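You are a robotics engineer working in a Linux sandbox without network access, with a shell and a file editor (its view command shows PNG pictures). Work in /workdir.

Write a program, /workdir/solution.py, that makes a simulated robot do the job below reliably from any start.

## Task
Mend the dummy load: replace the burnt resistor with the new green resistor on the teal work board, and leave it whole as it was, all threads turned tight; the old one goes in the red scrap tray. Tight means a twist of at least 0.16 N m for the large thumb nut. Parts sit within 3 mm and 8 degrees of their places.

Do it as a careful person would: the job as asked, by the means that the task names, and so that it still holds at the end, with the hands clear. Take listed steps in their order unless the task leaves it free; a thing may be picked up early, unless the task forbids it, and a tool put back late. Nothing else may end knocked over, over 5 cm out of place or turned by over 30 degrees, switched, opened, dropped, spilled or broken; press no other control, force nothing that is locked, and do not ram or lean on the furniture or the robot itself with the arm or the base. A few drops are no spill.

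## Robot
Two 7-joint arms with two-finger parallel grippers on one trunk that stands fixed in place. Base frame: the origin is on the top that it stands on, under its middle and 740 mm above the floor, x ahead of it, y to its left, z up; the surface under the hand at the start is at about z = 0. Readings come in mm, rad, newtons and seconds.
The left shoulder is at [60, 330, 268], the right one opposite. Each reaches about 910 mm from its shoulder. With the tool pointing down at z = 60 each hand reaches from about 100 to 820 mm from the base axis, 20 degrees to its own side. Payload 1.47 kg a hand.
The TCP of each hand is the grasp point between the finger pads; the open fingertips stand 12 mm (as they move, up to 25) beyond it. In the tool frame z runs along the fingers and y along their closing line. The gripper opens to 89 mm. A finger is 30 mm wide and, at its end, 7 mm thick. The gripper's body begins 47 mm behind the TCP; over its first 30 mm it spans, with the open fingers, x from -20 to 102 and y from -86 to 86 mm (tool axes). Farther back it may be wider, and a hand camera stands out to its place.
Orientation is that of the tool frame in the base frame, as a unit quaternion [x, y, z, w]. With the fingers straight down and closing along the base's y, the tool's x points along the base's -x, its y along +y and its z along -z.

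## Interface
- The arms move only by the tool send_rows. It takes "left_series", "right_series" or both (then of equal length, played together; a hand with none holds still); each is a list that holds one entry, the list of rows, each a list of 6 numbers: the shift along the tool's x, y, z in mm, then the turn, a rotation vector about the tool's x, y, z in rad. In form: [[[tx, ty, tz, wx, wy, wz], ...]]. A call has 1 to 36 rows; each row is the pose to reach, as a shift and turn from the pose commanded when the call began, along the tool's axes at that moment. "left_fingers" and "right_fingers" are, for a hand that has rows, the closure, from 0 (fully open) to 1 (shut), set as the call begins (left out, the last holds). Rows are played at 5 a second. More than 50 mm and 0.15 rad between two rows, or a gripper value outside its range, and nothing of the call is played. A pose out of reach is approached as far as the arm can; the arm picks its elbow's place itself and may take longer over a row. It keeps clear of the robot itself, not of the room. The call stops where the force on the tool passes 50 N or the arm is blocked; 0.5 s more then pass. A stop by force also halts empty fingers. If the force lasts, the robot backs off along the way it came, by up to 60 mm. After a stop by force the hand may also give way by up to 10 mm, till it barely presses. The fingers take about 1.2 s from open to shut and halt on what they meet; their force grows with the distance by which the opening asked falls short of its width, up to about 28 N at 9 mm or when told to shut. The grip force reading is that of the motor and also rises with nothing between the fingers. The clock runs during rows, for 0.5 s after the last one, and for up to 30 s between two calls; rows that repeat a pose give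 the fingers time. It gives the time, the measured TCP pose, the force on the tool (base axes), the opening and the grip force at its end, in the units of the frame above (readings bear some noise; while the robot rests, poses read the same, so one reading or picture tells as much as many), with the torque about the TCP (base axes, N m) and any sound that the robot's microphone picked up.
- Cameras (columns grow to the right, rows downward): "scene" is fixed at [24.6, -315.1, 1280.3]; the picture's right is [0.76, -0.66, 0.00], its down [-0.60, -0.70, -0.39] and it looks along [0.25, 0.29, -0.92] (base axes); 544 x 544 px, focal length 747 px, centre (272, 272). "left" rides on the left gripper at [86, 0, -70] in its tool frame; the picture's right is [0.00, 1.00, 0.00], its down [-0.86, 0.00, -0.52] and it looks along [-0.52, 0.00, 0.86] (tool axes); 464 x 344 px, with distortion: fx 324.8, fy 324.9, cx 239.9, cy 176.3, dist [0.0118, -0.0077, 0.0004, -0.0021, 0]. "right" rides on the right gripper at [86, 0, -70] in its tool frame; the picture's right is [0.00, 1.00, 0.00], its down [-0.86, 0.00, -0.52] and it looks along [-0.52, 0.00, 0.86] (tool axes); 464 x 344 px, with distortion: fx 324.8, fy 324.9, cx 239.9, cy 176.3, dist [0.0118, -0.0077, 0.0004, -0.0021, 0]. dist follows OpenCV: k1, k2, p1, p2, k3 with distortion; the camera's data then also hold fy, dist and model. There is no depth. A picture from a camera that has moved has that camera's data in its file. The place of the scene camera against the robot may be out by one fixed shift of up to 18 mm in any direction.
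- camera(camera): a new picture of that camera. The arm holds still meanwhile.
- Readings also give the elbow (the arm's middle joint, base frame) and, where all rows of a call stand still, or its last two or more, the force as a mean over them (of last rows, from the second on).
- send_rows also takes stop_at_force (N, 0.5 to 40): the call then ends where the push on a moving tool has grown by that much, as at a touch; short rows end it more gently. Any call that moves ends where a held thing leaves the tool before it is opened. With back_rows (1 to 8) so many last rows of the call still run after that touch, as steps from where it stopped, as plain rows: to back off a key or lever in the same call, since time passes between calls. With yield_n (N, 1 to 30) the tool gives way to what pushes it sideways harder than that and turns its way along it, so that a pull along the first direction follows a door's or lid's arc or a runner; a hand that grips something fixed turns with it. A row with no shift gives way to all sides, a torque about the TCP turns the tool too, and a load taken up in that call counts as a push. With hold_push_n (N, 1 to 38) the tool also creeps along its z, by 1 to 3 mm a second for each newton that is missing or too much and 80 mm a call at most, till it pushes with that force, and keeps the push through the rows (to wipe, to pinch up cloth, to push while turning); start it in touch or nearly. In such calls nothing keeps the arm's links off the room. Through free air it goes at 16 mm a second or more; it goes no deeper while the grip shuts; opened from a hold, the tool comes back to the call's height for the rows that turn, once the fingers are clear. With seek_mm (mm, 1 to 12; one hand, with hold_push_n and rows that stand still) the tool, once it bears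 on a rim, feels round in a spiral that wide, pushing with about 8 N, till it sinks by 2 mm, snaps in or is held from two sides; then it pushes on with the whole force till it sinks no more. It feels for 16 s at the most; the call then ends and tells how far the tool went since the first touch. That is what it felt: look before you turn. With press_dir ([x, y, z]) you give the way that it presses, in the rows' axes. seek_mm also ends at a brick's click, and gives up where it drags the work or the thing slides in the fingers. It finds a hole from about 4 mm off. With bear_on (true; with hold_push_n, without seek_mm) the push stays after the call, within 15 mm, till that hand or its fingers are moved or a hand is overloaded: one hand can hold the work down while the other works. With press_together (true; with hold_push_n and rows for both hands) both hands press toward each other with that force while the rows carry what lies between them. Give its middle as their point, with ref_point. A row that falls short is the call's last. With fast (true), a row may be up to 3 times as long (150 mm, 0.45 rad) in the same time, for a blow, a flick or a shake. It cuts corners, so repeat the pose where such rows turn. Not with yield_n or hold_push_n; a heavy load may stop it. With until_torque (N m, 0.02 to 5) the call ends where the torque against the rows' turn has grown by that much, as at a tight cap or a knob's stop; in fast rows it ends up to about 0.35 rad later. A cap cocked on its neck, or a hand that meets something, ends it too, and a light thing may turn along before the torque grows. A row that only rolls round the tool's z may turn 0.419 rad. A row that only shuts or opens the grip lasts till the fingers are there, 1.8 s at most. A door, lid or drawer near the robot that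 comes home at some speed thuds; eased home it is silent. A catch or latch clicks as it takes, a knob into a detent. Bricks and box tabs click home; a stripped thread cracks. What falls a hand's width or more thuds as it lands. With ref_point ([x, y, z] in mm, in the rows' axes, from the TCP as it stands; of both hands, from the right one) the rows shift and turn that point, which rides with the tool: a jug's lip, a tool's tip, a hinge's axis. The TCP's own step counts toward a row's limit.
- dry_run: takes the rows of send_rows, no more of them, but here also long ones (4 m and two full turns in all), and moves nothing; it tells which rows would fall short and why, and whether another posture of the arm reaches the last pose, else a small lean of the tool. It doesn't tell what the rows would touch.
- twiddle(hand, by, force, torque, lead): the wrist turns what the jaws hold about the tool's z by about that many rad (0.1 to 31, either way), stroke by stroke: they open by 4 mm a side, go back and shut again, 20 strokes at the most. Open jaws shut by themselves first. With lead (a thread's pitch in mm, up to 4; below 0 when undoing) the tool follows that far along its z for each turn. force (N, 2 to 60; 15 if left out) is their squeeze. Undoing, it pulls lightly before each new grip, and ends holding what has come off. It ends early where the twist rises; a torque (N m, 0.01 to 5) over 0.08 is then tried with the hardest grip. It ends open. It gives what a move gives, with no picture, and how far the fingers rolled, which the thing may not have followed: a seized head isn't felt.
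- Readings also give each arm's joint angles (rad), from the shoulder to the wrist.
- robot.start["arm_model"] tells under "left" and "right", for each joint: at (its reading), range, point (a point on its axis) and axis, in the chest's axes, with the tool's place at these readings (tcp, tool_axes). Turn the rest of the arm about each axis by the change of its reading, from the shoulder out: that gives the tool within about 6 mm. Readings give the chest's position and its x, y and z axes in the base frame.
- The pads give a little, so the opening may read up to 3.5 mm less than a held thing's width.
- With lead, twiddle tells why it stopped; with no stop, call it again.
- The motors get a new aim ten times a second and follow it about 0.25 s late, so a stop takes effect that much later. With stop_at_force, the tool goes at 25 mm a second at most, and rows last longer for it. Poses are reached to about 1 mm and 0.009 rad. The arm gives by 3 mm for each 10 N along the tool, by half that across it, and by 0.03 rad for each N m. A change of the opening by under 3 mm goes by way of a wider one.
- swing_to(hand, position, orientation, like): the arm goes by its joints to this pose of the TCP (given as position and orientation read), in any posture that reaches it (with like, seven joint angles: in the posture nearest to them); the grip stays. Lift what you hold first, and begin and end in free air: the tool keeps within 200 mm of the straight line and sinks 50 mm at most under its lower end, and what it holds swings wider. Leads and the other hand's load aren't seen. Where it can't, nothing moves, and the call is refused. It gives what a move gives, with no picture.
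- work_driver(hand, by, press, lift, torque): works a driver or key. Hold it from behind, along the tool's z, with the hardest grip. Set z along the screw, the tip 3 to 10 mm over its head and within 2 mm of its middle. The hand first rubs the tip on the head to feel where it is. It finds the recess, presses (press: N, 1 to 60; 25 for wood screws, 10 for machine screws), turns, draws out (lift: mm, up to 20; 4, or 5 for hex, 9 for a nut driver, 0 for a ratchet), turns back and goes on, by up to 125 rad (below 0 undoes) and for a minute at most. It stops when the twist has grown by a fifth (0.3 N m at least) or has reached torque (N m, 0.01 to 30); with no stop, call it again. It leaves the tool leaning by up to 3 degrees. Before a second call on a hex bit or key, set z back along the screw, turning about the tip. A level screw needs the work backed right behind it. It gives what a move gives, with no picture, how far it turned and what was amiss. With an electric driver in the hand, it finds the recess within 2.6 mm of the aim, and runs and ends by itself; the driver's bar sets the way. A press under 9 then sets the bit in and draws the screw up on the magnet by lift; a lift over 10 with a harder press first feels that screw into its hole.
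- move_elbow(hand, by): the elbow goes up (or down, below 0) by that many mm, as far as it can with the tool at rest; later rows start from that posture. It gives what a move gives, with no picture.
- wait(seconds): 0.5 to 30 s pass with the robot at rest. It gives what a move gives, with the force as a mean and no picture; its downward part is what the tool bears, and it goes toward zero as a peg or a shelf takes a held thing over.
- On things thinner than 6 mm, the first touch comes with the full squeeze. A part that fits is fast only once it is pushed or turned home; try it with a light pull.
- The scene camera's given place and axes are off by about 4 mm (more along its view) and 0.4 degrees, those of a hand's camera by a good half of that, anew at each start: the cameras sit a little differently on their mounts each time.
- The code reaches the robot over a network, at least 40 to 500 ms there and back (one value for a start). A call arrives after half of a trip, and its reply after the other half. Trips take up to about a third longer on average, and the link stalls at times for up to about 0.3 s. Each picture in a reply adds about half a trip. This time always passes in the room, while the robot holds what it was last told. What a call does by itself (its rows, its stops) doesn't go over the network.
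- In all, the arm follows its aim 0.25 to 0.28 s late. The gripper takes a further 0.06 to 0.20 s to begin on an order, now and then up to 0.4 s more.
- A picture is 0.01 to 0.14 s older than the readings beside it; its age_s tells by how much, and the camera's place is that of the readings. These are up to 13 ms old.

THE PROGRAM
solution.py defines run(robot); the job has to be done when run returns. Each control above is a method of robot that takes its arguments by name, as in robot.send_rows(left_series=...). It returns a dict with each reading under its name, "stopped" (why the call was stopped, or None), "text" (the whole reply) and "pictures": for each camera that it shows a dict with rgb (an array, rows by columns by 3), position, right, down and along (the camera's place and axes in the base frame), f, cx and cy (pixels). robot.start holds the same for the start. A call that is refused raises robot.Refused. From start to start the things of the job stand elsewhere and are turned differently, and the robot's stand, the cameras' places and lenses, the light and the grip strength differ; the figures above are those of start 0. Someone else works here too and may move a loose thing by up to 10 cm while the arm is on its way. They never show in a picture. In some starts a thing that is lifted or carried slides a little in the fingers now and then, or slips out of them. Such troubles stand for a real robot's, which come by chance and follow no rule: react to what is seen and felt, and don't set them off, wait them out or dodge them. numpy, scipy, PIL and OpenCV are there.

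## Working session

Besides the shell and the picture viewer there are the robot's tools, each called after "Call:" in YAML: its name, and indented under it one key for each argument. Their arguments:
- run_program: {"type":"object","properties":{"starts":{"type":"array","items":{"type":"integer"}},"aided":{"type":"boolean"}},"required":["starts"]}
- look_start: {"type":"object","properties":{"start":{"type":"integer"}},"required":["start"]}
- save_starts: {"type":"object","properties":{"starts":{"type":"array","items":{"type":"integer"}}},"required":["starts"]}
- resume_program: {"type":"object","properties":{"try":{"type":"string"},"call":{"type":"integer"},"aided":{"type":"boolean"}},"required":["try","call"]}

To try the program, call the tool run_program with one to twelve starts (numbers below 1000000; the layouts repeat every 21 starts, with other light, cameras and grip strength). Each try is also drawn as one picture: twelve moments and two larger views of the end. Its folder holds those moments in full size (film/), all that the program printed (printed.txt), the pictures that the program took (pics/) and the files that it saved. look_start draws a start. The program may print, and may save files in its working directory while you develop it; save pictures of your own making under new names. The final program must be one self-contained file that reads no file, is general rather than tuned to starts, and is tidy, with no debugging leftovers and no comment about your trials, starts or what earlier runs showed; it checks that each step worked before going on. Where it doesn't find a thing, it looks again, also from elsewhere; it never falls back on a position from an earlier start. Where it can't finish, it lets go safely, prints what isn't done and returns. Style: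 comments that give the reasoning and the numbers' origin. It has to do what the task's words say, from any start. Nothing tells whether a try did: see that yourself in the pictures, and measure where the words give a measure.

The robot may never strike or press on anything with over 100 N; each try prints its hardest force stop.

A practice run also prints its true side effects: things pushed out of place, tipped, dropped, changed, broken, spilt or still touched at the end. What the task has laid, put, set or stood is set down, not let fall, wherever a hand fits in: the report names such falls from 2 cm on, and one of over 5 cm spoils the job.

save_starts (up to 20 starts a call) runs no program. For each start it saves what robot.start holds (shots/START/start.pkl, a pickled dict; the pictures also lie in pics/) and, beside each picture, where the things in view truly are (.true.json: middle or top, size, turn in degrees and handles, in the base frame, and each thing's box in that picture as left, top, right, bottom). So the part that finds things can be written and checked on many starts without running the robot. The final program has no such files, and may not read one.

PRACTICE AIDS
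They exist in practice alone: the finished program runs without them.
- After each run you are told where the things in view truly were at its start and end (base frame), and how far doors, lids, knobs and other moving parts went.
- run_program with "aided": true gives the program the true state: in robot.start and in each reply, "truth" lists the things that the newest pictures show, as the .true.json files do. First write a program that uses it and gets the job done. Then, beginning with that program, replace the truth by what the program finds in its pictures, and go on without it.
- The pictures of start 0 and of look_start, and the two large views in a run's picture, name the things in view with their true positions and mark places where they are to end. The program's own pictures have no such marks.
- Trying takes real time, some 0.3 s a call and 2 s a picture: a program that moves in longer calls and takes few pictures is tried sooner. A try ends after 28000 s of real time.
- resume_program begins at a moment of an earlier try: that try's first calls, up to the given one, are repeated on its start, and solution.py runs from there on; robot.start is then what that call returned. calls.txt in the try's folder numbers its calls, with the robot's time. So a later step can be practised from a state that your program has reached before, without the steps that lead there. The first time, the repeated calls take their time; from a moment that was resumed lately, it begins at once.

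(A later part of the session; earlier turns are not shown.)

```bash
cd /workdir && cat src/b_vision.py
```

```text
# ---------------------------------------------------------------------------------------------
# Pictures
# ---------------------------------------------------------------------------------------------

def tints(rgb):
    """log(R/G), log(B/G) and log G of each pixel. Light and colour cast only shift these."""
    log = np.log(cv2.GaussianBlur(np.asarray(rgb, np.float32), (0, 0), 1.0) + 4)
    return np.dstack([log[..., 0] - log[..., 1], log[..., 2] - log[..., 1], log[..., 1]])


def teal(tint):
    """The board under any light: about (-0.37, 0); green cloth has far less blue."""
    return (tint[..., 0] < -0.2) & (np.abs(tint[..., 1]) < 0.17)


# Tests on the tints less the board's own. In these terms the table reads (0.41, -0.11), bare metal
# and the black base (0.35, 0), brass (0.59, -0.83), the tray (1.1, -0.07), and a good resistor
# (-0.4, -0.3), or a third of that in deep shade. Brass pales in glare, so its bound slants; that
# keeps out tan. The burnt resistor has brown caps (0.46, -0.14), orange rings and a grey middle.
COLOURS = {
    "board": lambda r, b, light: (np.abs(r) < 0.14) & (np.abs(b) < 0.1),
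    "table": lambda r, b, light: (np.abs(r - 0.41) < 0.08) & (np.abs(b + 0.12) < 0.06) & (light > -0.3),
    "brass": lambda r, b, light: (r > 0.2) & (b < -0.3) & (b < 0.3 - 1.4 * r),
    "green": lambda r, b, light: (r < 0.05) & (r + 2 * b < -0.22),
    "red": lambda r, b, light: (r > 0.75) & (b > -0.3),
    "silver": lambda r, b, light: (np.abs(r - 0.35) < 0.1) & (np.abs(b) < 0.055) & (light > -0.45),
    "black": lambda r, b, light: (np.abs(r - 0.36) < 0.08) & (np.abs(b) < 0.07) & (light < -0.2),
    "brown": lambda r, b, light: (r - b > 0.46) & (r < 0.78) & (b > -0.33),
    "dark": lambda r, b, light: light < -0.3,
    "burnt": lambda r, b, light: (r > 0.2) & (r + b / 2 < 0.72) & (np.abs(b + 0.2) < 0.25) & (light < 0.2),
}


def opened(mask, thinnest):
    """The mask without strands under that many pixels."""
    kernel = cv2.getStructuringElement(cv2.MORPH_ELLIPSE, (thinnest, thinnest))
    return cv2.morphologyEx(mask.astype(np.uint8), cv2.MORPH_OPEN, kernel)


def depth_in(mask):
    """How many pixels each one lies inside the mask."""
    return cv2.distanceTransform(mask.astype(np.uint8), cv2.DIST_L2, 5)


class View:
    """A picture with the place and the axes (columns right, down, along) of its camera.

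    For one from the hand, `tool` is the place and the axes of the tool.
    """

    def __init__(self, picture, eye, axes, board_tint=None, tool=None):
        self.eye, self.axes, self.tool = eye, axes, tool
        self.focal = np.array([picture["f"], picture.get("fy", picture["f"])], float)
        self.middle = np.array([picture["cx"], picture["cy"]], float)
        self.dist = np.array(picture.get("dist", np.zeros(5)), float)
        rgb = np.asarray(picture["rgb"])
        self.size = np.array(rgb.shape[1::-1])
        self.lab = cv2.GaussianBlur(cv2.cvtColor(rgb.astype(np.float32) / 255, cv2.COLOR_RGB2Lab), (0, 0), 0.7)
        self.tint = tints(rgb)
        self.board_tint = board_tint
        self.masks = {}

    def project(self, points):
        local = (np.asarray(points, float) - self.eye) @ self.axes
        x, y = np.moveaxis(local[..., :2] / np.maximum(local[..., 2:], 1), -1, 0)
        k1, k2, p1, p2, k3 = self.dist
        r2 = x * x + y * y
        near = r2 < 1.5  # the lens model only holds inside the picture
        radial = k1 * r2 + k2 * r2 ** 2 + k3 * r2 ** 3
        dx = x * radial + 2 * p1 * x * y + p2 * (r2 + 2 * x * x)
        dy = y * radial + 2 * p2 * x * y + p1 * (r2 + 2 * y * y)
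        return np.stack([x + near * dx, y + near * dy], -1) * self.focal + self.middle

    def on_level(self, pixels, z):
        """Where the rays of these pixels meet the level z."""
        pixels = np.asarray(pixels, float)
        flat = ((pixels - self.middle) / self.focal).reshape(-1, 1, 2)
        flat = cv2.undistortPoints(flat, np.eye(3), self.dist)[:, 0]
        rays = np.c_[flat, np.ones(len(flat))] @ self.axes.T
        return (self.eye + rays * (z - self.eye[2]) / rays[:, 2:]).reshape(pixels.shape[:-1] + (3,))

    def shows(self, pixels, margin=2):
        return np.all((pixels >= margin) & (pixels <= self.size - 1 - margin), axis=-1)

    def mask(self, colour):
        if colour not in self.masks:
            mask = COLOURS[colour](*np.moveaxis(self.tint - self.board_tint, -1, 0))
            if colour == "burnt":
                # Its middle looks like the base and the fingers, and so counts only between brown
                # ends: where a disc of 22 mm radius, which just spans that gap, cannot get.
                radius = 22 * self.focal[0] * max(-self.axes[2, 2], 0.5) / (self.eye[2] - 20)
                ends = opened(mask & self.mask("brown"), 5)
                mask &= depth_in(depth_in(ends == 0) < radius) > radius - 2
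            self.masks[colour] = mask
        return self.masks[colour]

    def has(self, colour, points):
        """Which of these points are in the picture and show that colour."""
        pixels = self.project(points)
        column, row = np.moveaxis(np.clip(np.rint(pixels), 0, self.size - 1).astype(int), -1, 0)
        return self.mask(colour)[row, column] & self.shows(pixels)

    def blobs(self, colour, thinnest):
        """Outlines of the patches of a colour."""
        masks = [self.mask(colour)]
        if colour == "burnt":  # table in shade may join its patch, but is not as dark as its flanks
            masks.append(self.mask(colour) & self.mask("dark"))
        return [outline for mask in masks
                for outline in cv2.findContours(opened(mask, thinnest), cv2.RETR_EXTERNAL, cv2.CHAIN_APPROX_SIMPLE)[0]
                if cv2.contourArea(outline) > 25]

    def patch(self, kind, pose):
        """The pixels that would show the part's colour, were it at that pose."""
        patch = np.zeros(self.size[::-1], np.uint8)
        for value, corners in kind.layers(self.eye, pose):
            hull = cv2.convexHull(np.rint(np.clip(self.project(corners), -2000, 2000) * 16).astype(np.int32))
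            cv2.fillConvexPoly(patch, hull, value, shift=4)
        return patch

    def match(self, kind, pose):
        """0 to 1: how well the part's colour fills its outline at that pose, and ends there."""
        body = self.patch(kind, pose)
        area = np.count_nonzero(body)
        if area < 25:
            return 0.0
        rim = 2 * int(0.15 * np.sqrt(area) + 1) + 1
        mask = self.mask(kind.colour)
        inside = np.count_nonzero(mask & (body > 0))
        around = np.count_nonzero(mask & (cv2.dilate(body, np.ones((rim, rim), np.uint8)) > body))
        return inside / (area + around)

    def edges(self, points, tangents, reach):
        """For each point of an outline the colour edge within `reach` pixels across it.

        Returns the edges' pixels, the directions searched, and weights from the contrast.
        """
        pixels = self.project(points)
        along = unit(self.project(points + 0.1 * tangents) - pixels)
        across = along[:, ::-1] * [1, -1]
        steps = np.arange(-reach - 1, reach + 1.01, 0.5)
        profile = 0
        for side in (-1, 0, 1):
            where = (pixels + side * along)[:, None] + steps[:, None] * across[:, None]
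            profile = profile + cv2.remap(self.lab, where.astype(np.float32), None, cv2.INTER_LINEAR,
                                          borderMode=cv2.BORDER_REPLICATE) / 3
        slope = np.linalg.norm(profile[:, 2:] - profile[:, :-2], axis=-1)
        before, here, after, steps = slope[:, :-2], slope[:, 1:-1], slope[:, 2:], steps[2:-2]
        peak = (here >= before) & (here > after)
        best = np.arange(len(peak)), np.argmax(peak * np.sqrt(here) * np.exp(-0.5 * (steps / reach) ** 2), 1)
        a, b, c = before[best], here[best], after[best]
        offset = steps[best[1]] + 0.25 * np.clip((a - c) / np.minimum(a - 2 * b + c, -1e-6), -2, 2)
        # Grain alone makes slopes of about 1 Lab unit a pixel; from 5 on an edge is certain.
        weight = np.clip((b - 1) / 4, 0, 1) * peak[best] * self.shows(pixels, reach / 2 + 2)
        return pixels + offset[:, None] * across, across, weight


def centroid(shape):
    moments = cv2.moments(shape)
    return np.array([moments["m10"], moments["m01"]]) / max(moments["m00"], 1e-9)


def fit(view, outline, pose, shift, tilt=(0, 0, 0), frame=np.eye(3), reaches=(8, 6, 4, 3, 2, 2)):
    """Move a pose until outline(eye, pose) lies on the picture's edges.

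    shift (mm) and tilt (degrees) say how far it may be off along and about the axes of `frame`.
    Returns the pose and the share of the outline that found an edge within a pixel.
    """
    slack = np.r_[shift, np.radians(tilt)]
    free = np.diag(slack)[:, slack > 0]

    def posed(x):
        change = free @ x
        return Pose(pose.centre + frame @ change[:3], turn(frame @ change[3:]) @ pose.axis)

    def drawn(x):
        points, tangents = zip(*outline(view.eye, posed(x)))
        return np.vstack(points), np.vstack(tangents)

    x = np.zeros(free.shape[1])
    for reach in reaches:
        points, tangents = drawn(x)
        edge, across, weight = view.edges(points, tangents, reach)
        miss = np.sum((view.project(points) - edge) * across, 1)
        moved = [np.sum((view.project(drawn(x + 1e-3 * e)[0]) - edge) * across, 1) for e in np.eye(len(x))]
        jacobian = (np.array(moved) - miss).T / 1e-3
        step = np.zeros(len(x))
        for _ in range(8):  # Gauss-Newton, with less and less weight on edges that disagree
            trust = weight / (1 + ((miss + jacobian @ step) / (reach / 4)) ** 2)
            step = np.linalg.solve(jacobian.T @ (trust[:, None] * jacobian) + np.eye(len(x)),
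                                   -jacobian.T @ (trust * miss) - x)
        x = x + step
    seen = view.shows(edge) & tangents.any(1)
    return posed(x), np.sum(seen & (weight > 0.3) & (np.abs(miss + jacobian @ step) < 1)) / max(seen.sum(), 1)


# ---------------------------------------------------------------------------------------------
# Shapes. An outline is a list of (points, tangents); a hidden point has no tangent.
# ---------------------------------------------------------------------------------------------

def segment(a, b, count):
    return a + (np.arange(count)[:, None] + 0.5) / count * (b - a), np.tile(unit(b - a), (count, 1))


def arc(centre, axis, toward, radius, count, spread=np.pi):
    """The part of a circle that lies within `spread` of the direction `toward`."""
    u = toward + [1e-6, 2e-6, 3e-6]
    u = unit(u - axis * (u @ axis))
    v = np.cross(axis, u)
    angle = (2 * (np.arange(count)[:, None] + 0.5) / count - 1) * spread
    return centre + radius * (np.cos(angle) * u + np.sin(angle) * v), np.cos(angle) * v - np.sin(angle) * u


def rectangle(pose, size):
    across = unit(np.cross(UP, pose.axis))
    return np.array([pose.centre + a * size[0] / 2 * pose.axis + b * size[1] / 2 * across
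                     for a, b in ((1, 1), (-1, 1), (-1, -1), (1, -1))])


def sides(pose, size):
    corners = rectangle(pose, size)
    return [segment(corners[i - 1], corners[i], int(size[1 - i % 2] / 5)) for i in range(4)]


class Round:
    """A cylinder whose middle `band` mm are coloured."""

    thinnest = 3
    reversible = True  # it looks the same from both ends
    # Tilts in degrees: at which it rests, at which it tips from one rest to the next, and which
    # it may also show when it leans on something.
    RESTS, TIPS, LEANS = (0, 90), (8,), (30, 60)

    def __init__(self, colour, radius, length, band=None):
        self.colour, self.radius, self.length = colour, radius, length
        self.band = band or length
        self.stand = self.height(UP)

    def upright(self, axis):
        return (abs(axis[2]) if self.reversible else axis[2]) > np.cos(0.2)

    def settled(self, axis):
        """Its axis after it has been let go at this one, on a level floor."""
        if self.reversible and axis[2] < 0:
            return -self.settled(-axis)
        rest = np.radians(self.RESTS[np.searchsorted(self.TIPS, np.degrees(tilt_of(axis)))])
        return np.sin(rest) * level(heading(axis)) + np.cos(rest) * UP

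    def height(self, axis):
        """Of its middle over what it rests on."""
        return self.radius * np.hypot(axis[0], axis[1]) + self.length / 2 * abs(axis[2])

    def plan(self, axis):
        """Its length and width as seen from above."""
        return self.length * np.hypot(axis[0], axis[1]) + 2 * self.radius * abs(axis[2]), 2 * self.radius

    def rests(self, long_way):
        """Its axis in each way that it may rest, given the long way of its patch."""
        return [turn(np.radians(tilt) * level(heading(long_way) + eighth * np.pi / 4)) @ UP
                for tilt in self.RESTS + self.LEANS for eighth in range(8 if tilt % 180 else 1)]

    def layers(self, eye, pose):
        """The coloured band, and the nearer end cap that hides some of it."""
        axis = pose.axis if (eye - pose.centre) @ pose.axis > 0 else -pose.axis
        ring = arc(pose.centre, axis, np.ones(3), self.radius, 20)[0]
        far, near, end = (ring + offset / 2 * axis for offset in (-self.band, self.band, self.length))
        layers = [(1, np.vstack([far, near]))]
        return layers + [(0, np.vstack([near, end]))] if self.band < self.length else layers

    def outline(self, eye, pose):
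        toward = eye - pose.centre
        axis = pose.axis if toward @ pose.axis > 0 else -pose.axis
        aside = toward - axis * (toward @ axis)
        spread = np.arccos(min(0.99, self.radius / np.linalg.norm(aside + 1e-6)))  # of the side in view
        near, far = pose.centre + axis * self.length / 2, pose.centre - axis * self.length / 2
        lines = [arc(near, axis, aside, self.radius, 36), arc(far, axis, aside, self.radius, 14, spread)]
        for sign in (-1, 1):
            flank = turn(sign * spread * axis) @ unit(aside) * self.radius
            lines.append(segment(far + flank, near + flank, max(2, int(self.length / 5))))
            if self.band < self.length:
                lines.append(arc(pose.centre + sign * self.band / 2 * axis, axis, aside, self.radius, 14, spread))
        return lines


class Nut(Round):
    """A knurled disc, by which it is seen and held, with a narrow collar below it."""

    reversible = False
    RESTS, TIPS, LEANS = (0, 47, 90, 180), (38, 75, 112), ()  # at 47 it rests on disc and collar
    BORE = 3.65
    COLLAR = Round("brass", radius=8.0, length=4.8)
    COLLAR_DROP = 7.0  # from the disc's middle to the collar's

    def height(self, axis):
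        return max(super().height(axis), self.COLLAR.height(axis) + self.COLLAR_DROP * axis[2])

    def collar(self, pose):
        return Pose(pose.centre - self.COLLAR_DROP * pose.axis, pose.axis)

    def layers(self, eye, pose):
        return super().layers(eye, pose) + self.COLLAR.layers(eye, self.collar(pose))

    def outline(self, eye, pose):
        centre, axis = pose
        from_above = (eye - centre) @ axis > 0
        mouth = centre + axis * (self.length / 2 if from_above else -self.stand)
        lines = super().outline(eye, pose) + [arc(mouth, axis, eye - centre, self.BORE, 16)]
        underside = centre - axis * self.length / 2
        for points, tangents in self.COLLAR.outline(eye, self.collar(pose)):
            rays = eye - points
            crossing = points + rays * ((underside - points) @ axis / (rays @ axis))[:, None]
            behind_disc = from_above & (np.linalg.norm(crossing - underside, axis=1) < self.radius + 1)
            lines.append((points, tangents * ~behind_disc[:, None]))
        return lines


class Oblong:
    """A box whose top, and whose sides down to `depth`, are coloured. The pose is its top's."""

    thinnest = 9
    reversible = True

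    def __init__(self, colour, size, stand, depth=0.0, holes=()):
        self.colour, self.size, self.stand, self.depth, self.holes = colour, size, stand, depth, holes

    def upright(self, axis):
        return True

    def settled(self, axis):
        return level(heading(axis))

    def height(self, axis):
        return self.stand

    def plan(self, axis):
        return self.size

    def rests(self, long_way):
        return [long_way]

    def layers(self, eye, pose):
        top = rectangle(pose, self.size)
        return [(1, np.vstack([top, top - self.depth * UP]))]

    def outline(self, eye, pose):
        normal = np.cross(pose.axis, unit(np.cross(UP, pose.axis)))
        holes = [arc(pose.centre + offset * pose.axis, normal, pose.axis, 3.75, 16) for offset in self.holes]
        return sides(pose, self.size) + holes


class OpenLoad(Oblong):
    """The black base, known best by its four brass sockets and the caps above them."""

    def circles(self, pose, offset):
        centre = pose.centre + offset * pose.axis
        return [arc(at_height(centre, SOCKET_RIM), UP, pose.axis, 13.5, 24),
                arc(centre + RESISTOR.length * UP, UP, pose.axis, RESISTOR.radius, 24)]

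    def layers(self, eye, pose):
        hidden = [(0, np.vstack([points for points, _ in self.circles(pose, offset)])) for offset in SOCKETS]
        return super().layers(eye, pose) + hidden

    def outline(self, eye, pose):
        return [circle for offset in SOCKETS for circle in self.circles(pose, offset)]


NUT = Nut("brass", radius=12.5, length=9.2)
RESISTOR = Round("green", radius=9.3, length=64.0, band=46.0)
BURNT = Round("burnt", radius=9.3, length=64.0)
COVER = Oblong("silver", size=(164.0, 46.0), stand=70.0, holes=STUDS)  # its sides only mirror the board
TRAY = Oblong("red", size=(110.0, 84.0), stand=26.0, depth=26.0)
SHUT_LOAD = Oblong("silver", COVER.size, stand=COVER_TOP - BOARD_TOP)
OPEN_LOAD = OpenLoad("black", BASE_SIZE, stand=BASE_TOP - BOARD_TOP, depth=BASE_TOP - BOARD_TOP)


def sightings(view, kind, floors, may_rest=lambda place, floor: True):
    """Poses that would explain the patches of the kind's colour, the best match first.

    Each patch is tried on each of the floors (heights), in each way that the part can rest.
    """
    found = []
    for blob in view.blobs(kind.colour, kind.thinnest):
        for floor in floors:
            plan = view.on_level(blob[:, 0], floor + kind.stand)[:, :2].astype(np.float32)
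            _, (length, width), angle = cv2.minAreaRect(plan)
            for axis in kind.rests(level(np.radians(angle + 90 * (width > length)))):
                seen = view.on_level(centroid(blob), floor + kind.height(axis))
                pose = Pose(seen, axis)
                if not may_rest(seen, floor):
                    continue
                # A patch's centroid is not the part's middle, least of all at the picture's
                # edge: shift the pose until its own patch has the centroid that is seen.
                for _ in range(6):
                    patch = view.patch(kind, pose)
                    if not 0.3 < cv2.contourArea(blob) / max(np.count_nonzero(patch), 1) < 1.8:
                        break
                    pose = Pose(pose.centre + seen - view.on_level(centroid(patch), seen[2]), axis)
                else:
                    found.append((view.match(kind, pose), pose))
    return [pose for match, pose in sorted(found, key=lambda entry: -entry[0]) if match > 0.45]


class Chart:
    """The board and what stands on and round it, as heights on a grid."""

    CELL = 4.0
    # Heights assumed for unknown things: on the board, beside it (cloth), and behind it (a leaflet).
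    ON, BESIDE, BEHIND = 30.0, 90.0, 270.0

    def __init__(self, views, middle):
        self.corner = at_height(middle - [340, 460, 0], BOARD_TOP)
        rows, columns = np.mgrid[:171, :231]
        points = self.corner + self.CELL * np.dstack([rows, columns, 0 * rows])
        board, table = (np.any([view.has(colour, points) for view in views], 0) for colour in ("board", "table"))
        kernel = np.ones((5, 5), np.uint8)  # thinner strips are edges and shadows
        outlines, _ = cv2.findContours(cv2.morphologyEx(board.astype(np.uint8), cv2.MORPH_OPEN, kernel),
                                       cv2.RETR_EXTERNAL, cv2.CHAIN_APPROX_SIMPLE)
        if not outlines:
            raise Trouble("the teal board is not in sight")
        hull = cv2.convexHull(max(outlines, key=cv2.contourArea))
        self.board = cv2.fillConvexPoly(np.zeros(board.shape, np.uint8), hull, 1) > 0
        self.middle = points[self.board].mean(0)
        self.places = points[::3, ::3][self.board[::3, ::3]] * [1, 1, 0]
        # Things round the board are taken to rise from their outlines by 3 in 1. The leaflet behind
        # it is too like the table in colour to be outlined, so a slope is assumed all along there.
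        around = cv2.morphologyEx((~table & ~self.board).astype(np.uint8), cv2.MORPH_OPEN, kernel)
        inward = self.CELL * depth_in(around)
        behind = points[..., 0] - points[self.board][:, 0].max() - 10
        self.clutter = np.where(self.board, self.ON * ~board, self.slope(inward, self.BESIDE))
        self.backdrop = self.slope(behind, self.BEHIND)

    @staticmethod
    def slope(run, top):
        return np.clip(45 * np.ceil(3 * run / 45), 0, top)  # few distinct heights keep room() quick

    def cell(self, points):
        index = np.rint((np.asarray(points)[..., :2] - self.corner[:2]) / self.CELL).astype(int)
        return tuple(np.moveaxis(np.clip(index, 0, np.array(self.board.shape) - 1), -1, 0))

    def area(self, pose, size):
        corners = np.array(self.cell(rectangle(pose, size))[::-1], np.int32).T.copy()
        return cv2.fillConvexPoly(np.zeros(self.board.shape, np.uint8), corners, 1) > 0

    def explain(self, pose, size):
        """A known thing, and the strip of board or table that it hides, is no clutter."""
        self.clutter[self.area(pose, np.add(size, 30))] = 0
        self.clutter[self.area(pose, np.add(size, 80)) & ~self.board] = 0

    def room(self, blocks):
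        """A function that tells how far points are sideways from anything higher (below 0: in it).

        blocks: known things as (pose, size, top); later ones are drawn over earlier ones.
        The table counts as 1 mm high, so that points below that have to stay on the board.
        """
        heights = 1.0 * ~self.board
        for pose, size, top in blocks:
            heights[self.area(pose, size)] = top
        heights = np.max([heights, self.clutter, self.backdrop], 0)
        tops = np.unique(heights)
        distances = [depth_in(heights <= top) - depth_in(heights > top) for top in tops]
        distances = np.clip(distances, -50, 50) * self.CELL

        def least(points):
            layer = np.searchsorted(tops[1:], points[..., 2])
            return distances[(layer, *self.cell(points))].min(-1)

        return least
```

```bash
cd /workdir && ./build.sh z_dev.py
```

```text
1754 ../solution.py
```

Call:
run_program:
  starts: [48,70,63,44,53,55,59,79,51,54,66,74]
  aided: true

```text
start 48: the program ran to its end; ended at 935 s after 501 calls; force stops 0; side effects: none; picture: runs/032_start48/film.png
truly, at the start (base frame, mm): green resistor middle [328.0, -224.0, 41.0], turned -135.0 degrees; vented cover middle [364.0, 36.0, 68.0], turned -90.0 degrees; large thumb nut middle [364.0, 79.0, 110.0], turned -90.0 degrees; large thumb nut middle [364.0, -7.0, 110.0], turned -90.0 degrees; red scrap tray top [439.0, -169.0, 13.0], turned 90.0 degrees; red scrap tray middle [439.0, -169.0, 22.0], turned -90.0 degrees; dummy load base middle [364.0, 28.0, 64.0], turned -90.0 degrees; teal work board middle [374.0, 36.0, 12.0], turned -90.0 degrees; green t-shirt middle [329.0, -418.0, 42.0], its own corners (two of the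 hem, then the upper outer ends) [[293.0, -297.0, 2.0], [195.0, -451.0, 11.0], [265.0, -476.0, 11.0], [343.0, -364.0, 1.0]], the middle of its top edge [277.0, -523.0, 8.0], 12% lying open; dummy load leaflet middle [663.0, 51.0, 133.0], turned -90.0 degrees
truly, at the end (base frame, mm): vented cover middle [364.0, 36.0, 68.0], turned -90.0 degrees; large thumb nut middle [364.0, 79.0, 110.0], turned -4.0 degrees; large thumb nut middle [364.0, -7.0, 110.0], turned 57.0 degrees; burnt resistor middle [438.0, -168.0, 45.0], turned -90.0 degrees; red scrap tray top [439.0, -169.0, 13.0], turned 90.0 degrees; red scrap tray middle [439.0, -169.0, 22.0], turned -90.0 degrees; dummy load base middle [364.0, 28.0, 64.0], turned -90.0 degrees; teal work board middle [374.0, 36.0, 12.0], turned -90.0 degrees; green t-shirt middle [329.0, -418.0, 42.0], its own corners (two of the hem, then the upper outer ends) [[293.0, -297.0, 2.0], [195.0, -451.0, 11.0], [265.0, -476.0, 11.0], [343.0, -364.0, 1.0]], the middle of its top edge [277.0, -523.0, 8.0], 12% lying open; dummy load leaflet middle [663.0, 51.0, 133.0], turned -90.0 degrees
The burnt resistor: it slipped out of the fingers. Trying again.
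The dummy load is mended, and the burnt resistor is in the scrap tray.
wall 1417 sim 935 pics 64

start 70: the program ran to its end; ended at 935 s after 516 calls; force stops 0; side effects: none; picture: runs/032_start70/film.png
truly, at the start (base frame, mm): green resistor middle [447.0, -40.0, 41.0], turned -38.0 degrees; vented cover middle [364.0, -14.0, 68.0], turned -90.0 degrees; large thumb nut middle [364.0, 29.0, 110.0], turned -90.0 degrees; large thumb nut middle [364.0, -57.0, 110.0], turned -90.0 degrees; red scrap tray top [217.0, -215.0, 13.0], turned -120.0 degrees; dummy load base middle [364.0, -22.0, 64.0], turned -90.0 degrees; teal work board middle [374.0, -14.0, 12.0], turned -90.0 degrees; red scrap tray middle [217.0, -215.0, 22.0], turned 60.0 degrees; dummy load leaflet middle [662.0, -4.0, 133.0], turned -91.0 degrees; green t-shirt middle [329.0, -468.0, 42.0], its own corners (two of the hem, then the upper outer ends) [[293.0, -347.0, 2.0], [195.0, -501.0, 11.0], [265.0, -526.0, 11.0], [343.0, -414.0, 1.0]], the middle of its top edge [277.0, -573.0, 8.0], 12% lying open; orange t-shirt middle [278.0, 448.0, 51.0], its own corners (two of the hem, then the upper outer ends) [[279.0, 534.0, 1.0], [250.0, 496.0, 2.0], [187.0, 370.0, 1.0], [207.0, 514.0, 1.0]], the middle of its top edge [241.0, 394.0, 77.0], 11% lying open
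truly, at the end (base frame, mm): vented cover middle [367.0, -12.0, 68.0], turned -88.0 degrees; large thumb nut middle [365.0, 31.0, 110.0], turned -40.0 degrees; large thumb nut middle [368.0, -55.0, 110.0], turned 156.0 degrees; burnt resistor middle [216.0, -216.0, 45.0], turned -120.0 degrees; red scrap tray top [217.0, -215.0, 13.0], turned -120.0 degrees; red scrap tray middle [217.0, -215.0, 22.0], turned 60.0 degrees; dummy load base middle [367.0, -20.0, 64.0], turned -88.0 degrees; green t-shirt middle [329.0, -468.0, 42.0], its own corners (two of the hem, then the upper outer ends) [[293.0, -347.0, 2.0], [195.0, -501.0, 11.0], [265.0, -526.0, 11.0], [343.0, -414.0, 1.0]], the middle of its top edge [277.0, -573.0, 8.0], 12% lying open; teal work board middle [374.0, -14.0, 12.0], turned -90.0 degrees
The second nut: it slipped out of the fingers. Trying again.
The dummy load is mended, and the burnt resistor is in the scrap tray.
wall 1453 sim 935 pics 69

start 63: the program ran to its end; ended at 846 s after 501 calls; force stops 0; side effects: none; picture: runs/032_start63/film.png
truly, at the start (base frame, mm): green resistor middle [233.0, -31.0, 41.0], turned -142.0 degrees; vented cover middle [364.0, 86.0, 68.0], turned -90.0 degrees; large thumb nut middle [364.0, 129.0, 110.0], turned -90.0 degrees; large thumb nut middle [364.0, 43.0, 110.0], turned -90.0 degrees; red scrap tray top [439.0, -119.0, 13.0], turned 90.0 degrees; dummy load base middle [364.0, 78.0, 64.0], turned -90.0 degrees; teal work board middle [374.0, 86.0, 12.0], turned -90.0 degrees; red scrap tray middle [439.0, -119.0, 22.0], turned -90.0 degrees; dummy load leaflet middle [661.0, 75.0, 133.0], turned -87.0 degrees; green t-shirt middle [329.0, -368.0, 42.0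], its own corners (two of the hem, then the upper outer ends) [[293.0, -247.0, 2.0], [195.0, -401.0, 11.0], [265.0, -426.0, 11.0], [343.0, -314.0, 1.0]], the middle of its top edge [277.0, -473.0, 8.0], 12% lying open; orange t-shirt middle [278.0, 548.0, 51.0], its own corners (two of the hem, then the upper outer ends) [[279.0, 634.0, 1.0], [250.0, 596.0, 2.0], [187.0, 470.0, 1.0], [207.0, 614.0, 1.0]], the middle of its top edge [241.0, 494.0, 77.0], 11% lying open; folded blue t-shirt middle [582.0, 537.0, 29.0], turned -89.0 degrees
truly, at the end (base frame, mm): vented cover middle [363.0, 85.0, 68.0], turned -90.0 degrees; large thumb nut middle [363.0, 129.0, 110.0], turned 44.0 degrees; large thumb nut middle [363.0, 43.0, 110.0], turned 6.0 degrees; burnt resistor middle [439.0, -119.0, 45.0], turned -90.0 degrees; red scrap tray top [439.0, -119.0, 13.0], turned 90.0 degrees; red scrap tray middle [439.0, -119.0, 22.0], turned -90.0 degrees; dummy load base middle [363.0, 78.0, 64.0], turned -90.0 degrees; teal work board middle [374.0, 86.0, 12.0], turned -90.0 degrees; dummy load leaflet middle [661.0, 75.0, 133.0], turned -87.0 degrees; green t-shirt middle [329.0, -368.0, 42.0], its own corners (two of the hem, then the upper outer ends) [[293.0, -247.0, 2.0], [195.0, -401.0, 11.0], [265.0, -426.0, 11.0], [343.0, -314.0, 1.0]], the middle of its top edge [277.0, -473.0, 8.0], 12% lying open
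The second nut: it slipped out of the fingers. Trying again.
The dummy load is mended, and the burnt resistor is in the scrap tray.
wall 1303 sim 846 pics 69

start 44: the program ran to its end; ended at 1061 s after 569 calls; force stops 0; side effects: none; picture: runs/032_start44/film.png
truly, at the start (base frame, mm): green resistor middle [271.0, 153.0, 41.0], turned -107.0 degrees; vented cover middle [364.0, 136.0, 68.0], turned -90.0 degrees; large thumb nut middle [364.0, 179.0, 110.0], turned -90.0 degrees; large thumb nut middle [364.0, 93.0, 110.0], turned -90.0 degrees; red scrap tray top [397.0, -49.0, 13.0], turned 100.0 degrees; red scrap tray middle [397.0, -49.0, 22.0], turned -80.0 degrees; folded blue t-shirt middle [582.0, 587.0, 29.0], turned -89.0 degrees; dummy load base middle [364.0, 128.0, 64.0], turned -90.0 degrees; folded blue t-shirt middle [588.0, 594.0, 10.0], turned -91.0 degrees; teal work board middle [374.0, 136.0, 12.0], turned -90.0 degrees; orange t-shirt middle [278.0, 598.0, 51.0], its own corners (two of the hem, then the upper outer ends) [[279.0, 684.0, 1.0], [250.0, 646.0, 2.0], [187.0, 520.0, 1.0], [207.0, 664.0, 1.0]], the middle of its top edge [241.0, 544.0, 77.0], 11% lying open; dummy load leaflet middle [652.0, 113.0, 133.0], turned -90.0 degrees; green t-shirt middle [329.0, -318.0, 42.0], its own corners (two of the hem, then the upper outer ends) [[293.0, -197.0, 2.0], [195.0, -351.0, 11.0], [265.0, -376.0, 11.0], [343.0, -264.0, 1.0]], the middle of its top edge [277.0, -423.0, 8.0], 12% lying open
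truly, at the end (base frame, mm): vented cover middle [363.0, 136.0, 68.0], turned -90.0 degrees; burnt resistor middle [397.0, -48.0, 45.0], turned -81.0 degrees; red scrap tray top [397.0, -49.0, 13.0], turned 100.0 degrees; red scrap tray middle [397.0, -49.0, 22.0], turned -80.0 degrees; dummy load base middle [363.0, 128.0, 64.0], turned -90.0 degrees; teal work board middle [374.0, 136.0, 12.0], turned -90.0 degrees; dummy load leaflet middle [652.0, 113.0, 133.0], turned -90.0 degrees; green t-shirt middle [329.0, -318.0, 42.0], its own corners (two of the hem, then the upper outer ends) [[293.0, -197.0, 2.0], [195.0, -351.0, 11.0], [265.0, -376.0, 11.0], [343.0, -264.0, 1.0]], the middle of its top edge [277.0, -423.0, 8.0], 12% lying open
The second nut: it slipped out of the fingers. Trying again.
The cover: it slipped out of the fingers. Trying again.
The first nut: it slipped out of the fingers. Trying again.
The dummy load is mended, and the burnt resistor is in the scrap tray.
wall 1597 sim 1061 pics 80

start 53: the program ran to its end; ended at 883 s after 538 calls; force stops 0; side effects: none; picture: runs/032_start53/film.png
truly, at the start (base frame, mm): green resistor middle [351.0, 163.0, 41.0], turned 104.0 degrees; vented cover middle [314.0, 36.0, 68.0], turned -90.0 degrees; large thumb nut middle [314.0, 79.0, 110.0], turned -90.0 degrees; large thumb nut middle [314.0, -7.0, 110.0], turned -90.0 degrees; red scrap tray top [326.0, -180.0, 13.0], turned -157.0 degrees; dummy load base middle [314.0, 28.0, 64.0], turned -90.0 degrees; teal work board middle [324.0, 36.0, 12.0], turned -90.0 degrees; dummy load leaflet middle [612.0, 73.0, 133.0], turned -90.0 degrees; red scrap tray middle [326.0, -180.0, 22.0], turned 23.0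 degrees; green t-shirt middle [278.0, -418.0, 42.0], its own corners (two of the hem, then the upper outer ends) [[242.0, -297.0, 2.0], [145.0, -451.0, 11.0], [215.0, -476.0, 11.0], [292.0, -365.0, 1.0]], the middle of its top edge [227.0, -523.0, 8.0], 12% lying open
truly, at the end (base frame, mm): vented cover middle [314.0, 35.0, 68.0], turned -90.0 degrees; large thumb nut middle [314.0, 79.0, 110.0], turned -30.0 degrees; large thumb nut middle [314.0, -7.0, 110.0], turned 69.0 degrees; burnt resistor middle [325.0, -181.0, 45.0], turned 23.0 degrees; red scrap tray top [326.0, -180.0, 13.0], turned -157.0 degrees; red scrap tray middle [326.0, -180.0, 22.0], turned 23.0 degrees; dummy load base middle [314.0, 28.0, 64.0], turned -90.0 degrees; green t-shirt middle [278.0, -418.0, 42.0], its own corners (two of the hem, then the upper outer ends) [[242.0, -297.0, 2.0], [145.0, -451.0, 11.0], [215.0, -476.0, 11.0], [292.0, -365.0, 1.0]], the middle of its top edge [227.0, -523.0, 8.0], 12% lying open; teal work board middle [324.0, 36.0, 12.0], turned -90.0 degrees; dummy load leaflet middle [612.0, 73.0, 133.0], turned -90.0 degrees
The cover: it slipped out of the fingers. Trying again.
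The dummy load is mended, and the burnt resistor is in the scrap tray.
wall 1384 sim 883 pics 74

start 55: the program ran to its end; ended at 828 s after 471 calls; force stops 0; side effects: none; picture: runs/032_start55/film.png
truly, at the start (base frame, mm): green resistor middle [272.0, 107.0, 41.0], turned 67.0 degrees; vented cover middle [364.0, 86.0, 68.0], turned -90.0 degrees; large thumb nut middle [364.0, 129.0, 110.0], turned -90.0 degrees; large thumb nut middle [364.0, 43.0, 110.0], turned -90.0 degrees; red scrap tray top [439.0, -119.0, 13.0], turned 90.0 degrees; red scrap tray middle [439.0, -119.0, 22.0], turned -90.0 degrees; dummy load base middle [364.0, 78.0, 64.0], turned -90.0 degrees; teal work board middle [374.0, 86.0, 12.0], turned -90.0 degrees; dummy load leaflet middle [652.0, 49.0, 133.0], turned -90.0 degrees; green t-shirt middle [329.0, -368.0, 42.0], its own corners (two of the hem, then the upper outer ends) [[293.0, -247.0, 2.0], [195.0, -401.0, 11.0], [265.0, -426.0, 11.0], [343.0, -314.0, 1.0]], the middle of its top edge [277.0, -473.0, 8.0], 12% lying open
truly, at the end (base frame, mm): vented cover middle [365.0, 86.0, 68.0], turned -90.0 degrees; large thumb nut middle [364.0, 43.0, 110.0], turned 102.0 degrees; burnt resistor middle [440.0, -119.0, 45.0], turned -90.0 degrees; red scrap tray top [439.0, -119.0, 13.0], turned 90.0 degrees; red scrap tray middle [439.0, -119.0, 22.0], turned -90.0 degrees; dummy load leaflet middle [652.0, 49.0, 133.0], turned -90.0 degrees; dummy load base middle [364.0, 78.0, 64.0], turned -90.0 degrees; teal work board middle [374.0, 86.0, 12.0], turned -90.0 degrees; green t-shirt middle [329.0, -368.0, 42.0], its own corners (two of the hem, then the upper outer ends) [[293.0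, -247.0, 2.0], [195.0, -401.0, 11.0], [265.0, -426.0, 11.0], [343.0, -314.0, 1.0]], the middle of its top edge [277.0, -473.0, 8.0], 12% lying open
The dummy load is mended, and the burnt resistor is in the scrap tray.
wall 1246 sim 828 pics 63

start 59: the program ran to its end; ended at 942 s after 531 calls; force stops 0; side effects: none; picture: runs/032_start59/film.png
truly, at the start (base frame, mm): green resistor middle [243.0, 52.0, 41.0], turned 65.0 degrees; vented cover middle [364.0, 36.0, 68.0], turned -90.0 degrees; large thumb nut middle [364.0, 79.0, 110.0], turned -90.0 degrees; large thumb nut middle [364.0, -7.0, 110.0], turned -90.0 degrees; red scrap tray top [363.0, -203.0, 13.0], turned 146.0 degrees; red scrap tray middle [363.0, -203.0, 22.0], turned -34.0 degrees; dummy load base middle [364.0, 28.0, 64.0], turned -90.0 degrees; teal work board middle [374.0, 36.0, 12.0], turned -90.0 degrees; dummy load leaflet middle [656.0, 57.0, 133.0], turned -93.0 degrees; green t-shirt middle [329.0, -418.0, 42.0], its own corners (two of the hem, then the upper outer ends) [[293.0, -297.0, 2.0], [195.0, -451.0, 11.0], [265.0, -476.0, 11.0], [343.0, -364.0, 1.0]], the middle of its top edge [277.0, -523.0, 8.0], 12% lying open
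truly, at the end (base frame, mm): vented cover middle [365.0, 36.0, 68.0], turned -90.0 degrees; large thumb nut middle [364.0, 79.0, 110.0], turned 57.0 degrees; large thumb nut middle [364.0, -7.0, 110.0], turned -29.0 degrees; burnt resistor middle [363.0, -203.0, 45.0], turned -34.0 degrees; red scrap tray top [363.0, -203.0, 13.0], turned 146.0 degrees; red scrap tray middle [363.0, -203.0, 22.0], turned -34.0 degrees; green t-shirt middle [329.0, -418.0, 42.0], its own corners (two of the hem, then the upper outer ends) [[293.0, -297.0, 2.0], [195.0, -451.0, 11.0], [265.0, -476.0, 11.0], [343.0, -364.0, 1.0]], the middle of its top edge [277.0, -523.0, 8.0], 12% lying open; dummy load base middle [364.0, 28.0, 64.0], turned -90.0 degrees; teal work board middle [374.0, 36.0, 12.0], turned -90.0 degrees; dummy load leaflet middle [656.0, 57.0, 133.0], turned -93.0 degrees
The cover: it sits askew in the fingers. Trying again.
The cover: it slipped out of the fingers. Trying again.
The dummy load is mended, and the burnt resistor is in the scrap tray.
wall 1430 sim 941 pics 72

start 79: the program ran to its end; ended at 1027 s after 626 calls; force stops 0; side effects: none; picture: runs/032_start79/film.png
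truly, at the start (base frame, mm): green resistor middle [305.0, -136.0, 41.0], turned -114.0 degrees; vented cover middle [364.0, 136.0, 68.0], turned -90.0 degrees; large thumb nut middle [364.0, 179.0, 110.0], turned -90.0 degrees; large thumb nut middle [364.0, 93.0, 110.0], turned -90.0 degrees; red scrap tray top [210.0, -13.0, 12.0], turned -81.0 degrees; dummy load base middle [364.0, 128.0, 64.0], turned -90.0 degrees; teal work board middle [374.0, 136.0, 12.0], turned -90.0 degrees; red scrap tray middle [209.0, -13.0, 21.0], turned 99.0 degrees; orange t-shirt middle [278.0, 598.0, 51.0], its own corners (two of the hem, then the upper outer ends) [[279.0, 684.0, 1.0], [250.0, 646.0, 2.0], [187.0, 520.0, 1.0], [208.0, 664.0, 1.0]], the middle of its top edge [241.0, 544.0, 77.0], 11% lying open; green t-shirt middle [328.0, -318.0, 42.0], its own corners (two of the hem, then the upper outer ends) [[292.0, -197.0, 2.0], [195.0, -351.0, 11.0], [265.0, -376.0, 11.0], [342.0, -265.0, 1.0]], the middle of its top edge [277.0, -423.0, 8.0], 12% lying open; dummy load leaflet middle [667.0, 54.0, 133.0], turned -91.0 degrees
truly, at the end (base frame, mm): vented cover middle [364.0, 135.0, 68.0], turned -90.0 degrees; large thumb nut middle [364.0, 179.0, 110.0], turned -4.0 degrees; large thumb nut middle [364.0, 93.0, 110.0], turned 41.0 degrees; burnt resistor middle [177.0, -12.0, 17.0], turned -173.0 degrees; red scrap tray top [208.0, -13.0, 12.0], turned -82.0 degrees; red scrap tray middle [206.0, -13.0, 21.0], turned 98.0 degrees; dummy load base middle [364.0, 128.0, 64.0], turned -90.0 degrees; teal work board middle [374.0, 136.0, 12.0], turned -90.0 degrees; green t-shirt middle [328.0, -318.0, 42.0], its own corners (two of the hem, then the upper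 outer ends) [[292.0, -197.0, 2.0], [195.0, -351.0, 11.0], [265.0, -376.0, 11.0], [342.0, -265.0, 1.0]], the middle of its top edge [277.0, -423.0, 8.0], 12% lying open
The cover: it slipped out of the fingers. Trying again.
The burnt resistor: it is not in the tray. Trying again.
The burnt resistor: the fingers could not get round it. Trying again.
The dummy load is mended, and the burnt resistor is in the scrap tray.
wall 1694 sim 1028 pics 94

start 51: the program ran to its end; ended at 1131 s after 627 calls; force stops 0; side effects: none; picture: runs/032_start51/film.png
truly, at the start (base frame, mm): green resistor middle [433.0, 95.0, 41.0], turned -176.0 degrees; vented cover middle [364.0, 36.0, 68.0], turned -90.0 degrees; large thumb nut middle [364.0, 79.0, 110.0], turned -90.0 degrees; large thumb nut middle [364.0, -7.0, 110.0], turned -90.0 degrees; red scrap tray top [229.0, -161.0, 13.0], turned 101.0 degrees; red scrap tray middle [229.0, -161.0, 22.0], turned -79.0 degrees; dummy load base middle [364.0, 28.0, 64.0], turned -90.0 degrees; teal work board middle [374.0, 36.0, 12.0], turned -90.0 degrees; green t-shirt middle [328.0, -418.0, 42.0], its own corners (two of the hem, then the upper outer ends) [[292.0, -297.0, 2.0], [195.0, -451.0, 11.0], [265.0, -476.0, 11.0], [342.0, -365.0, 1.0]], the middle of its top edge [277.0, -523.0, 8.0], 12% lying open; orange t-shirt middle [278.0, 498.0, 51.0], its own corners (two of the hem, then the upper outer ends) [[279.0, 584.0, 1.0], [250.0, 546.0, 2.0], [187.0, 420.0, 1.0], [208.0, 564.0, 1.0]], the middle of its top edge [241.0, 444.0, 77.0], 11% lying open; dummy load leaflet middle [666.0, 56.0, 133.0], turned -89.0 degrees
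truly, at the end (base frame, mm): vented cover middle [364.0, 36.0, 68.0], turned -90.0 degrees; large thumb nut middle [364.0, 79.0, 110.0], turned 36.0 degrees; large thumb nut middle [364.0, -7.0, 110.0], turned -31.0 degrees; burnt resistor middle [229.0, -161.0, 45.0], turned -79.0 degrees; red scrap tray top [229.0, -161.0, 13.0], turned 101.0 degrees; red scrap tray middle [229.0, -161.0, 22.0], turned -79.0 degrees; dummy load base middle [364.0, 28.0, 64.0], turned -90.0 degrees; green t-shirt middle [328.0, -418.0, 42.0], its own corners (two of the hem, then the upper outer ends) [[292.0, -297.0, 2.0], [195.0, -451.0, 11.0], [265.0, -476.0, 11.0], [342.0, -365.0, 1.0]], the middle of its top edge [277.0, -523.0, 8.0], 12% lying open; teal work board middle [374.0, 36.0, 12.0], turned -90.0 degrees
The new resistor: it slipped out of the fingers. Trying again.
The new resistor: it slipped out of the fingers. Trying again.
The new resistor: it has to be stood up first. Trying again.
The new resistor: it has to be stood up first. Trying again.
The new resistor: it slipped out of the fingers. Trying again.
The new resistor: it has to be stood up first. Trying again.
The first nut: it slipped out of the fingers. Trying again.
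The dummy load is mended, and the burnt resistor is in the scrap tray.
wall 1704 sim 1130 pics 87

start 54: the program ran to its end; ended at 840 s after 478 calls; force stops 0; side effects: none; picture: runs/032_start54/film.png
truly, at the start (base frame, mm): green resistor middle [445.0, 147.0, 41.0], turned 67.0 degrees; vented cover middle [364.0, 136.0, 68.0], turned -90.0 degrees; large thumb nut middle [364.0, 179.0, 110.0], turned -90.0 degrees; large thumb nut middle [364.0, 93.0, 110.0], turned -90.0 degrees; red scrap tray top [439.0, -69.0, 13.0], turned 90.0 degrees; red scrap tray middle [439.0, -69.0, 22.0], turned -90.0 degrees; dummy load base middle [364.0, 128.0, 64.0], turned -90.0 degrees; dummy load leaflet middle [650.0, 157.0, 133.0], turned -89.0 degrees; teal work board middle [374.0, 136.0, 12.0], turned -90.0 degrees
truly, at the end (base frame, mm): vented cover middle [364.0, 135.0, 68.0], turned -90.0 degrees; large thumb nut middle [364.0, 179.0, 110.0], turned 38.0 degrees; large thumb nut middle [364.0, 93.0, 110.0], turned 79.0 degrees; burnt resistor middle [439.0, -70.0, 45.0], turned -90.0 degrees; red scrap tray top [439.0, -69.0, 13.0], turned 90.0 degrees; red scrap tray middle [439.0, -69.0, 22.0], turned -90.0 degrees; dummy load base middle [364.0, 128.0, 64.0], turned -90.0 degrees; teal work board middle [374.0, 136.0, 12.0], turned -90.0 degrees; green t-shirt middle [328.0, -318.0, 42.0], its own corners (two of the hem, then the upper outer ends) [[292.0, -197.0, 2.0], [195.0, -351.0, 11.0], [265.0, -376.0, 11.0], [342.0, -265.0, 1.0]], the middle of its top edge [277.0, -423.0, 8.0], 12% lying open; dummy load leaflet middle [650.0, 157.0, 133.0], turned -89.0 degrees
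The dummy load is mended, and the burnt resistor is in the scrap tray.
wall 1319 sim 840 pics 66

start 66: the program ran to its end; ended at 887 s after 488 calls; force stops 0; side effects: none; picture: runs/032_start66/film.png
truly, at the start (base frame, mm): green resistor middle [404.0, 270.0, 41.0], turned -74.0 degrees; vented cover middle [364.0, 136.0, 68.0], turned -90.0 degrees; large thumb nut middle [364.0, 179.0, 110.0], turned -90.0 degrees; large thumb nut middle [364.0, 93.0, 110.0], turned -90.0 degrees; red scrap tray top [401.0, -61.0, 13.0], turned -33.0 degrees; red scrap tray middle [401.0, -61.0, 22.0], turned 147.0 degrees; dummy load leaflet middle [654.0, 118.0, 133.0], turned -92.0 degrees; dummy load base middle [364.0, 128.0, 64.0], turned -90.0 degrees; teal work board middle [374.0, 136.0, 12.0], turned -90.0 degrees; orange t-shirt middle [278.0, 598.0, 51.0], its own corners (two of the hem, then the upper outer ends) [[279.0, 684.0, 1.0], [250.0, 646.0, 2.0], [187.0, 520.0, 1.0], [208.0, 664.0, 1.0]], the middle of its top edge [241.0, 544.0, 77.0], 11% lying open; folded blue t-shirt middle [583.0, 587.0, 29.0], turned -89.0 degrees; folded blue t-shirt middle [588.0, 593.0, 10.0], turned -91.0 degrees; green t-shirt middle [328.0, -318.0, 42.0], its own corners (two of the hem, then the upper outer ends) [[292.0, -197.0, 2.0], [195.0, -351.0, 11.0], [265.0, -376.0, 11.0], [342.0, -265.0, 1.0]], the middle of its top edge [277.0, -423.0, 8.0], 12% lying open
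truly, at the end (base frame, mm): vented cover middle [363.0, 135.0, 68.0], turned -91.0 degrees; large thumb nut middle [363.0, 179.0, 110.0], turned 84.0 degrees; large thumb nut middle [362.0, 93.0, 110.0], turned 40.0 degrees; burnt resistor middle [401.0, -61.0, 45.0], turned -34.0 degrees; red scrap tray top [401.0, -61.0, 13.0], turned -33.0 degrees; red scrap tray middle [401.0, -61.0, 22.0], turned 147.0 degrees; dummy load base middle [363.0, 128.0, 64.0], turned -91.0 degrees; teal work board middle [374.0, 136.0, 12.0], turned -90.0 degrees; green t-shirt middle [328.0, -318.0, 42.0], its own corners (two of the hem, then the upper outer ends) [[292.0, -197.0, 2.0], [195.0, -351.0, 11.0], [265.0, -376.0, 11.0], [342.0, -265.0, 1.0]], the middle of its top edge [277.0, -423.0, 8.0], 12% lying open; dummy load leaflet middle [654.0, 118.0, 133.0], turned -92.0 degrees
The dummy load is mended, and the burnt resistor is in the scrap tray.
wall 1392 sim 887 pics 63

start 74: the program ran to its end; ended at 880 s after 484 calls; force stops 0; side effects: none; picture: runs/032_start74/film.png
truly, at the start (base frame, mm): green resistor middle [351.0, 163.0, 41.0], turned 104.0 degrees; vented cover middle [314.0, 36.0, 68.0], turned -90.0 degrees; large thumb nut middle [314.0, 79.0, 110.0], turned -90.0 degrees; large thumb nut middle [314.0, -7.0, 110.0], turned -90.0 degrees; red scrap tray top [326.0, -180.0, 13.0], turned -157.0 degrees; dummy load leaflet middle [612.0, 73.0, 133.0], turned -90.0 degrees; dummy load base middle [314.0, 28.0, 64.0], turned -90.0 degrees; red scrap tray middle [326.0, -180.0, 22.0], turned 23.0 degrees; teal work board middle [324.0, 36.0, 12.0], turned -90.0 degrees; folded blue t-shirt middle [533.0, 487.0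, 29.0], turned -89.0 degrees; orange t-shirt middle [228.0, 498.0, 51.0], its own corners (two of the hem, then the upper outer ends) [[229.0, 584.0, 1.0], [200.0, 546.0, 2.0], [137.0, 420.0, 1.0], [158.0, 564.0, 1.0]], the middle of its top edge [191.0, 444.0, 77.0], 11% lying open; folded blue t-shirt middle [538.0, 493.0, 10.0], turned -91.0 degrees; green t-shirt middle [278.0, -418.0, 42.0], its own corners (two of the hem, then the upper outer ends) [[242.0, -297.0, 2.0], [145.0, -451.0, 11.0], [215.0, -476.0, 11.0], [292.0, -365.0, 1.0]], the middle of its top edge [227.0, -523.0, 8.0], 12% lying open
truly, at the end (base frame, mm): vented cover middle [313.0, 36.0, 68.0], turned -90.0 degrees; large thumb nut middle [313.0, -7.0, 110.0], turned 117.0 degrees; burnt resistor middle [326.0, -181.0, 45.0], turned 23.0 degrees; red scrap tray top [326.0, -180.0, 13.0], turned -157.0 degrees; red scrap tray middle [326.0, -180.0, 22.0], turned 23.0 degrees; dummy load base middle [314.0, 28.0, 64.0], turned -90.0 degrees; green t-shirt middle [278.0, -418.0, 42.0], its own corners (two of the hem, then the upper outer ends) [[242.0, -297.0, 2.0], [145.0, -451.0, 11.0], [215.0, -476.0, 11.0], [292.0, -365.0, 1.0]], the middle of its top edge [227.0, -523.0, 8.0], 12% lying open; teal work board middle [324.0, 36.0, 12.0], turned -90.0 degrees; dummy load leaflet middle [612.0, 73.0, 133.0], turned -90.0 degrees
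The dummy load is mended, and the burnt resistor is in the scrap tray.
wall 1366 sim 880 pics 63
```

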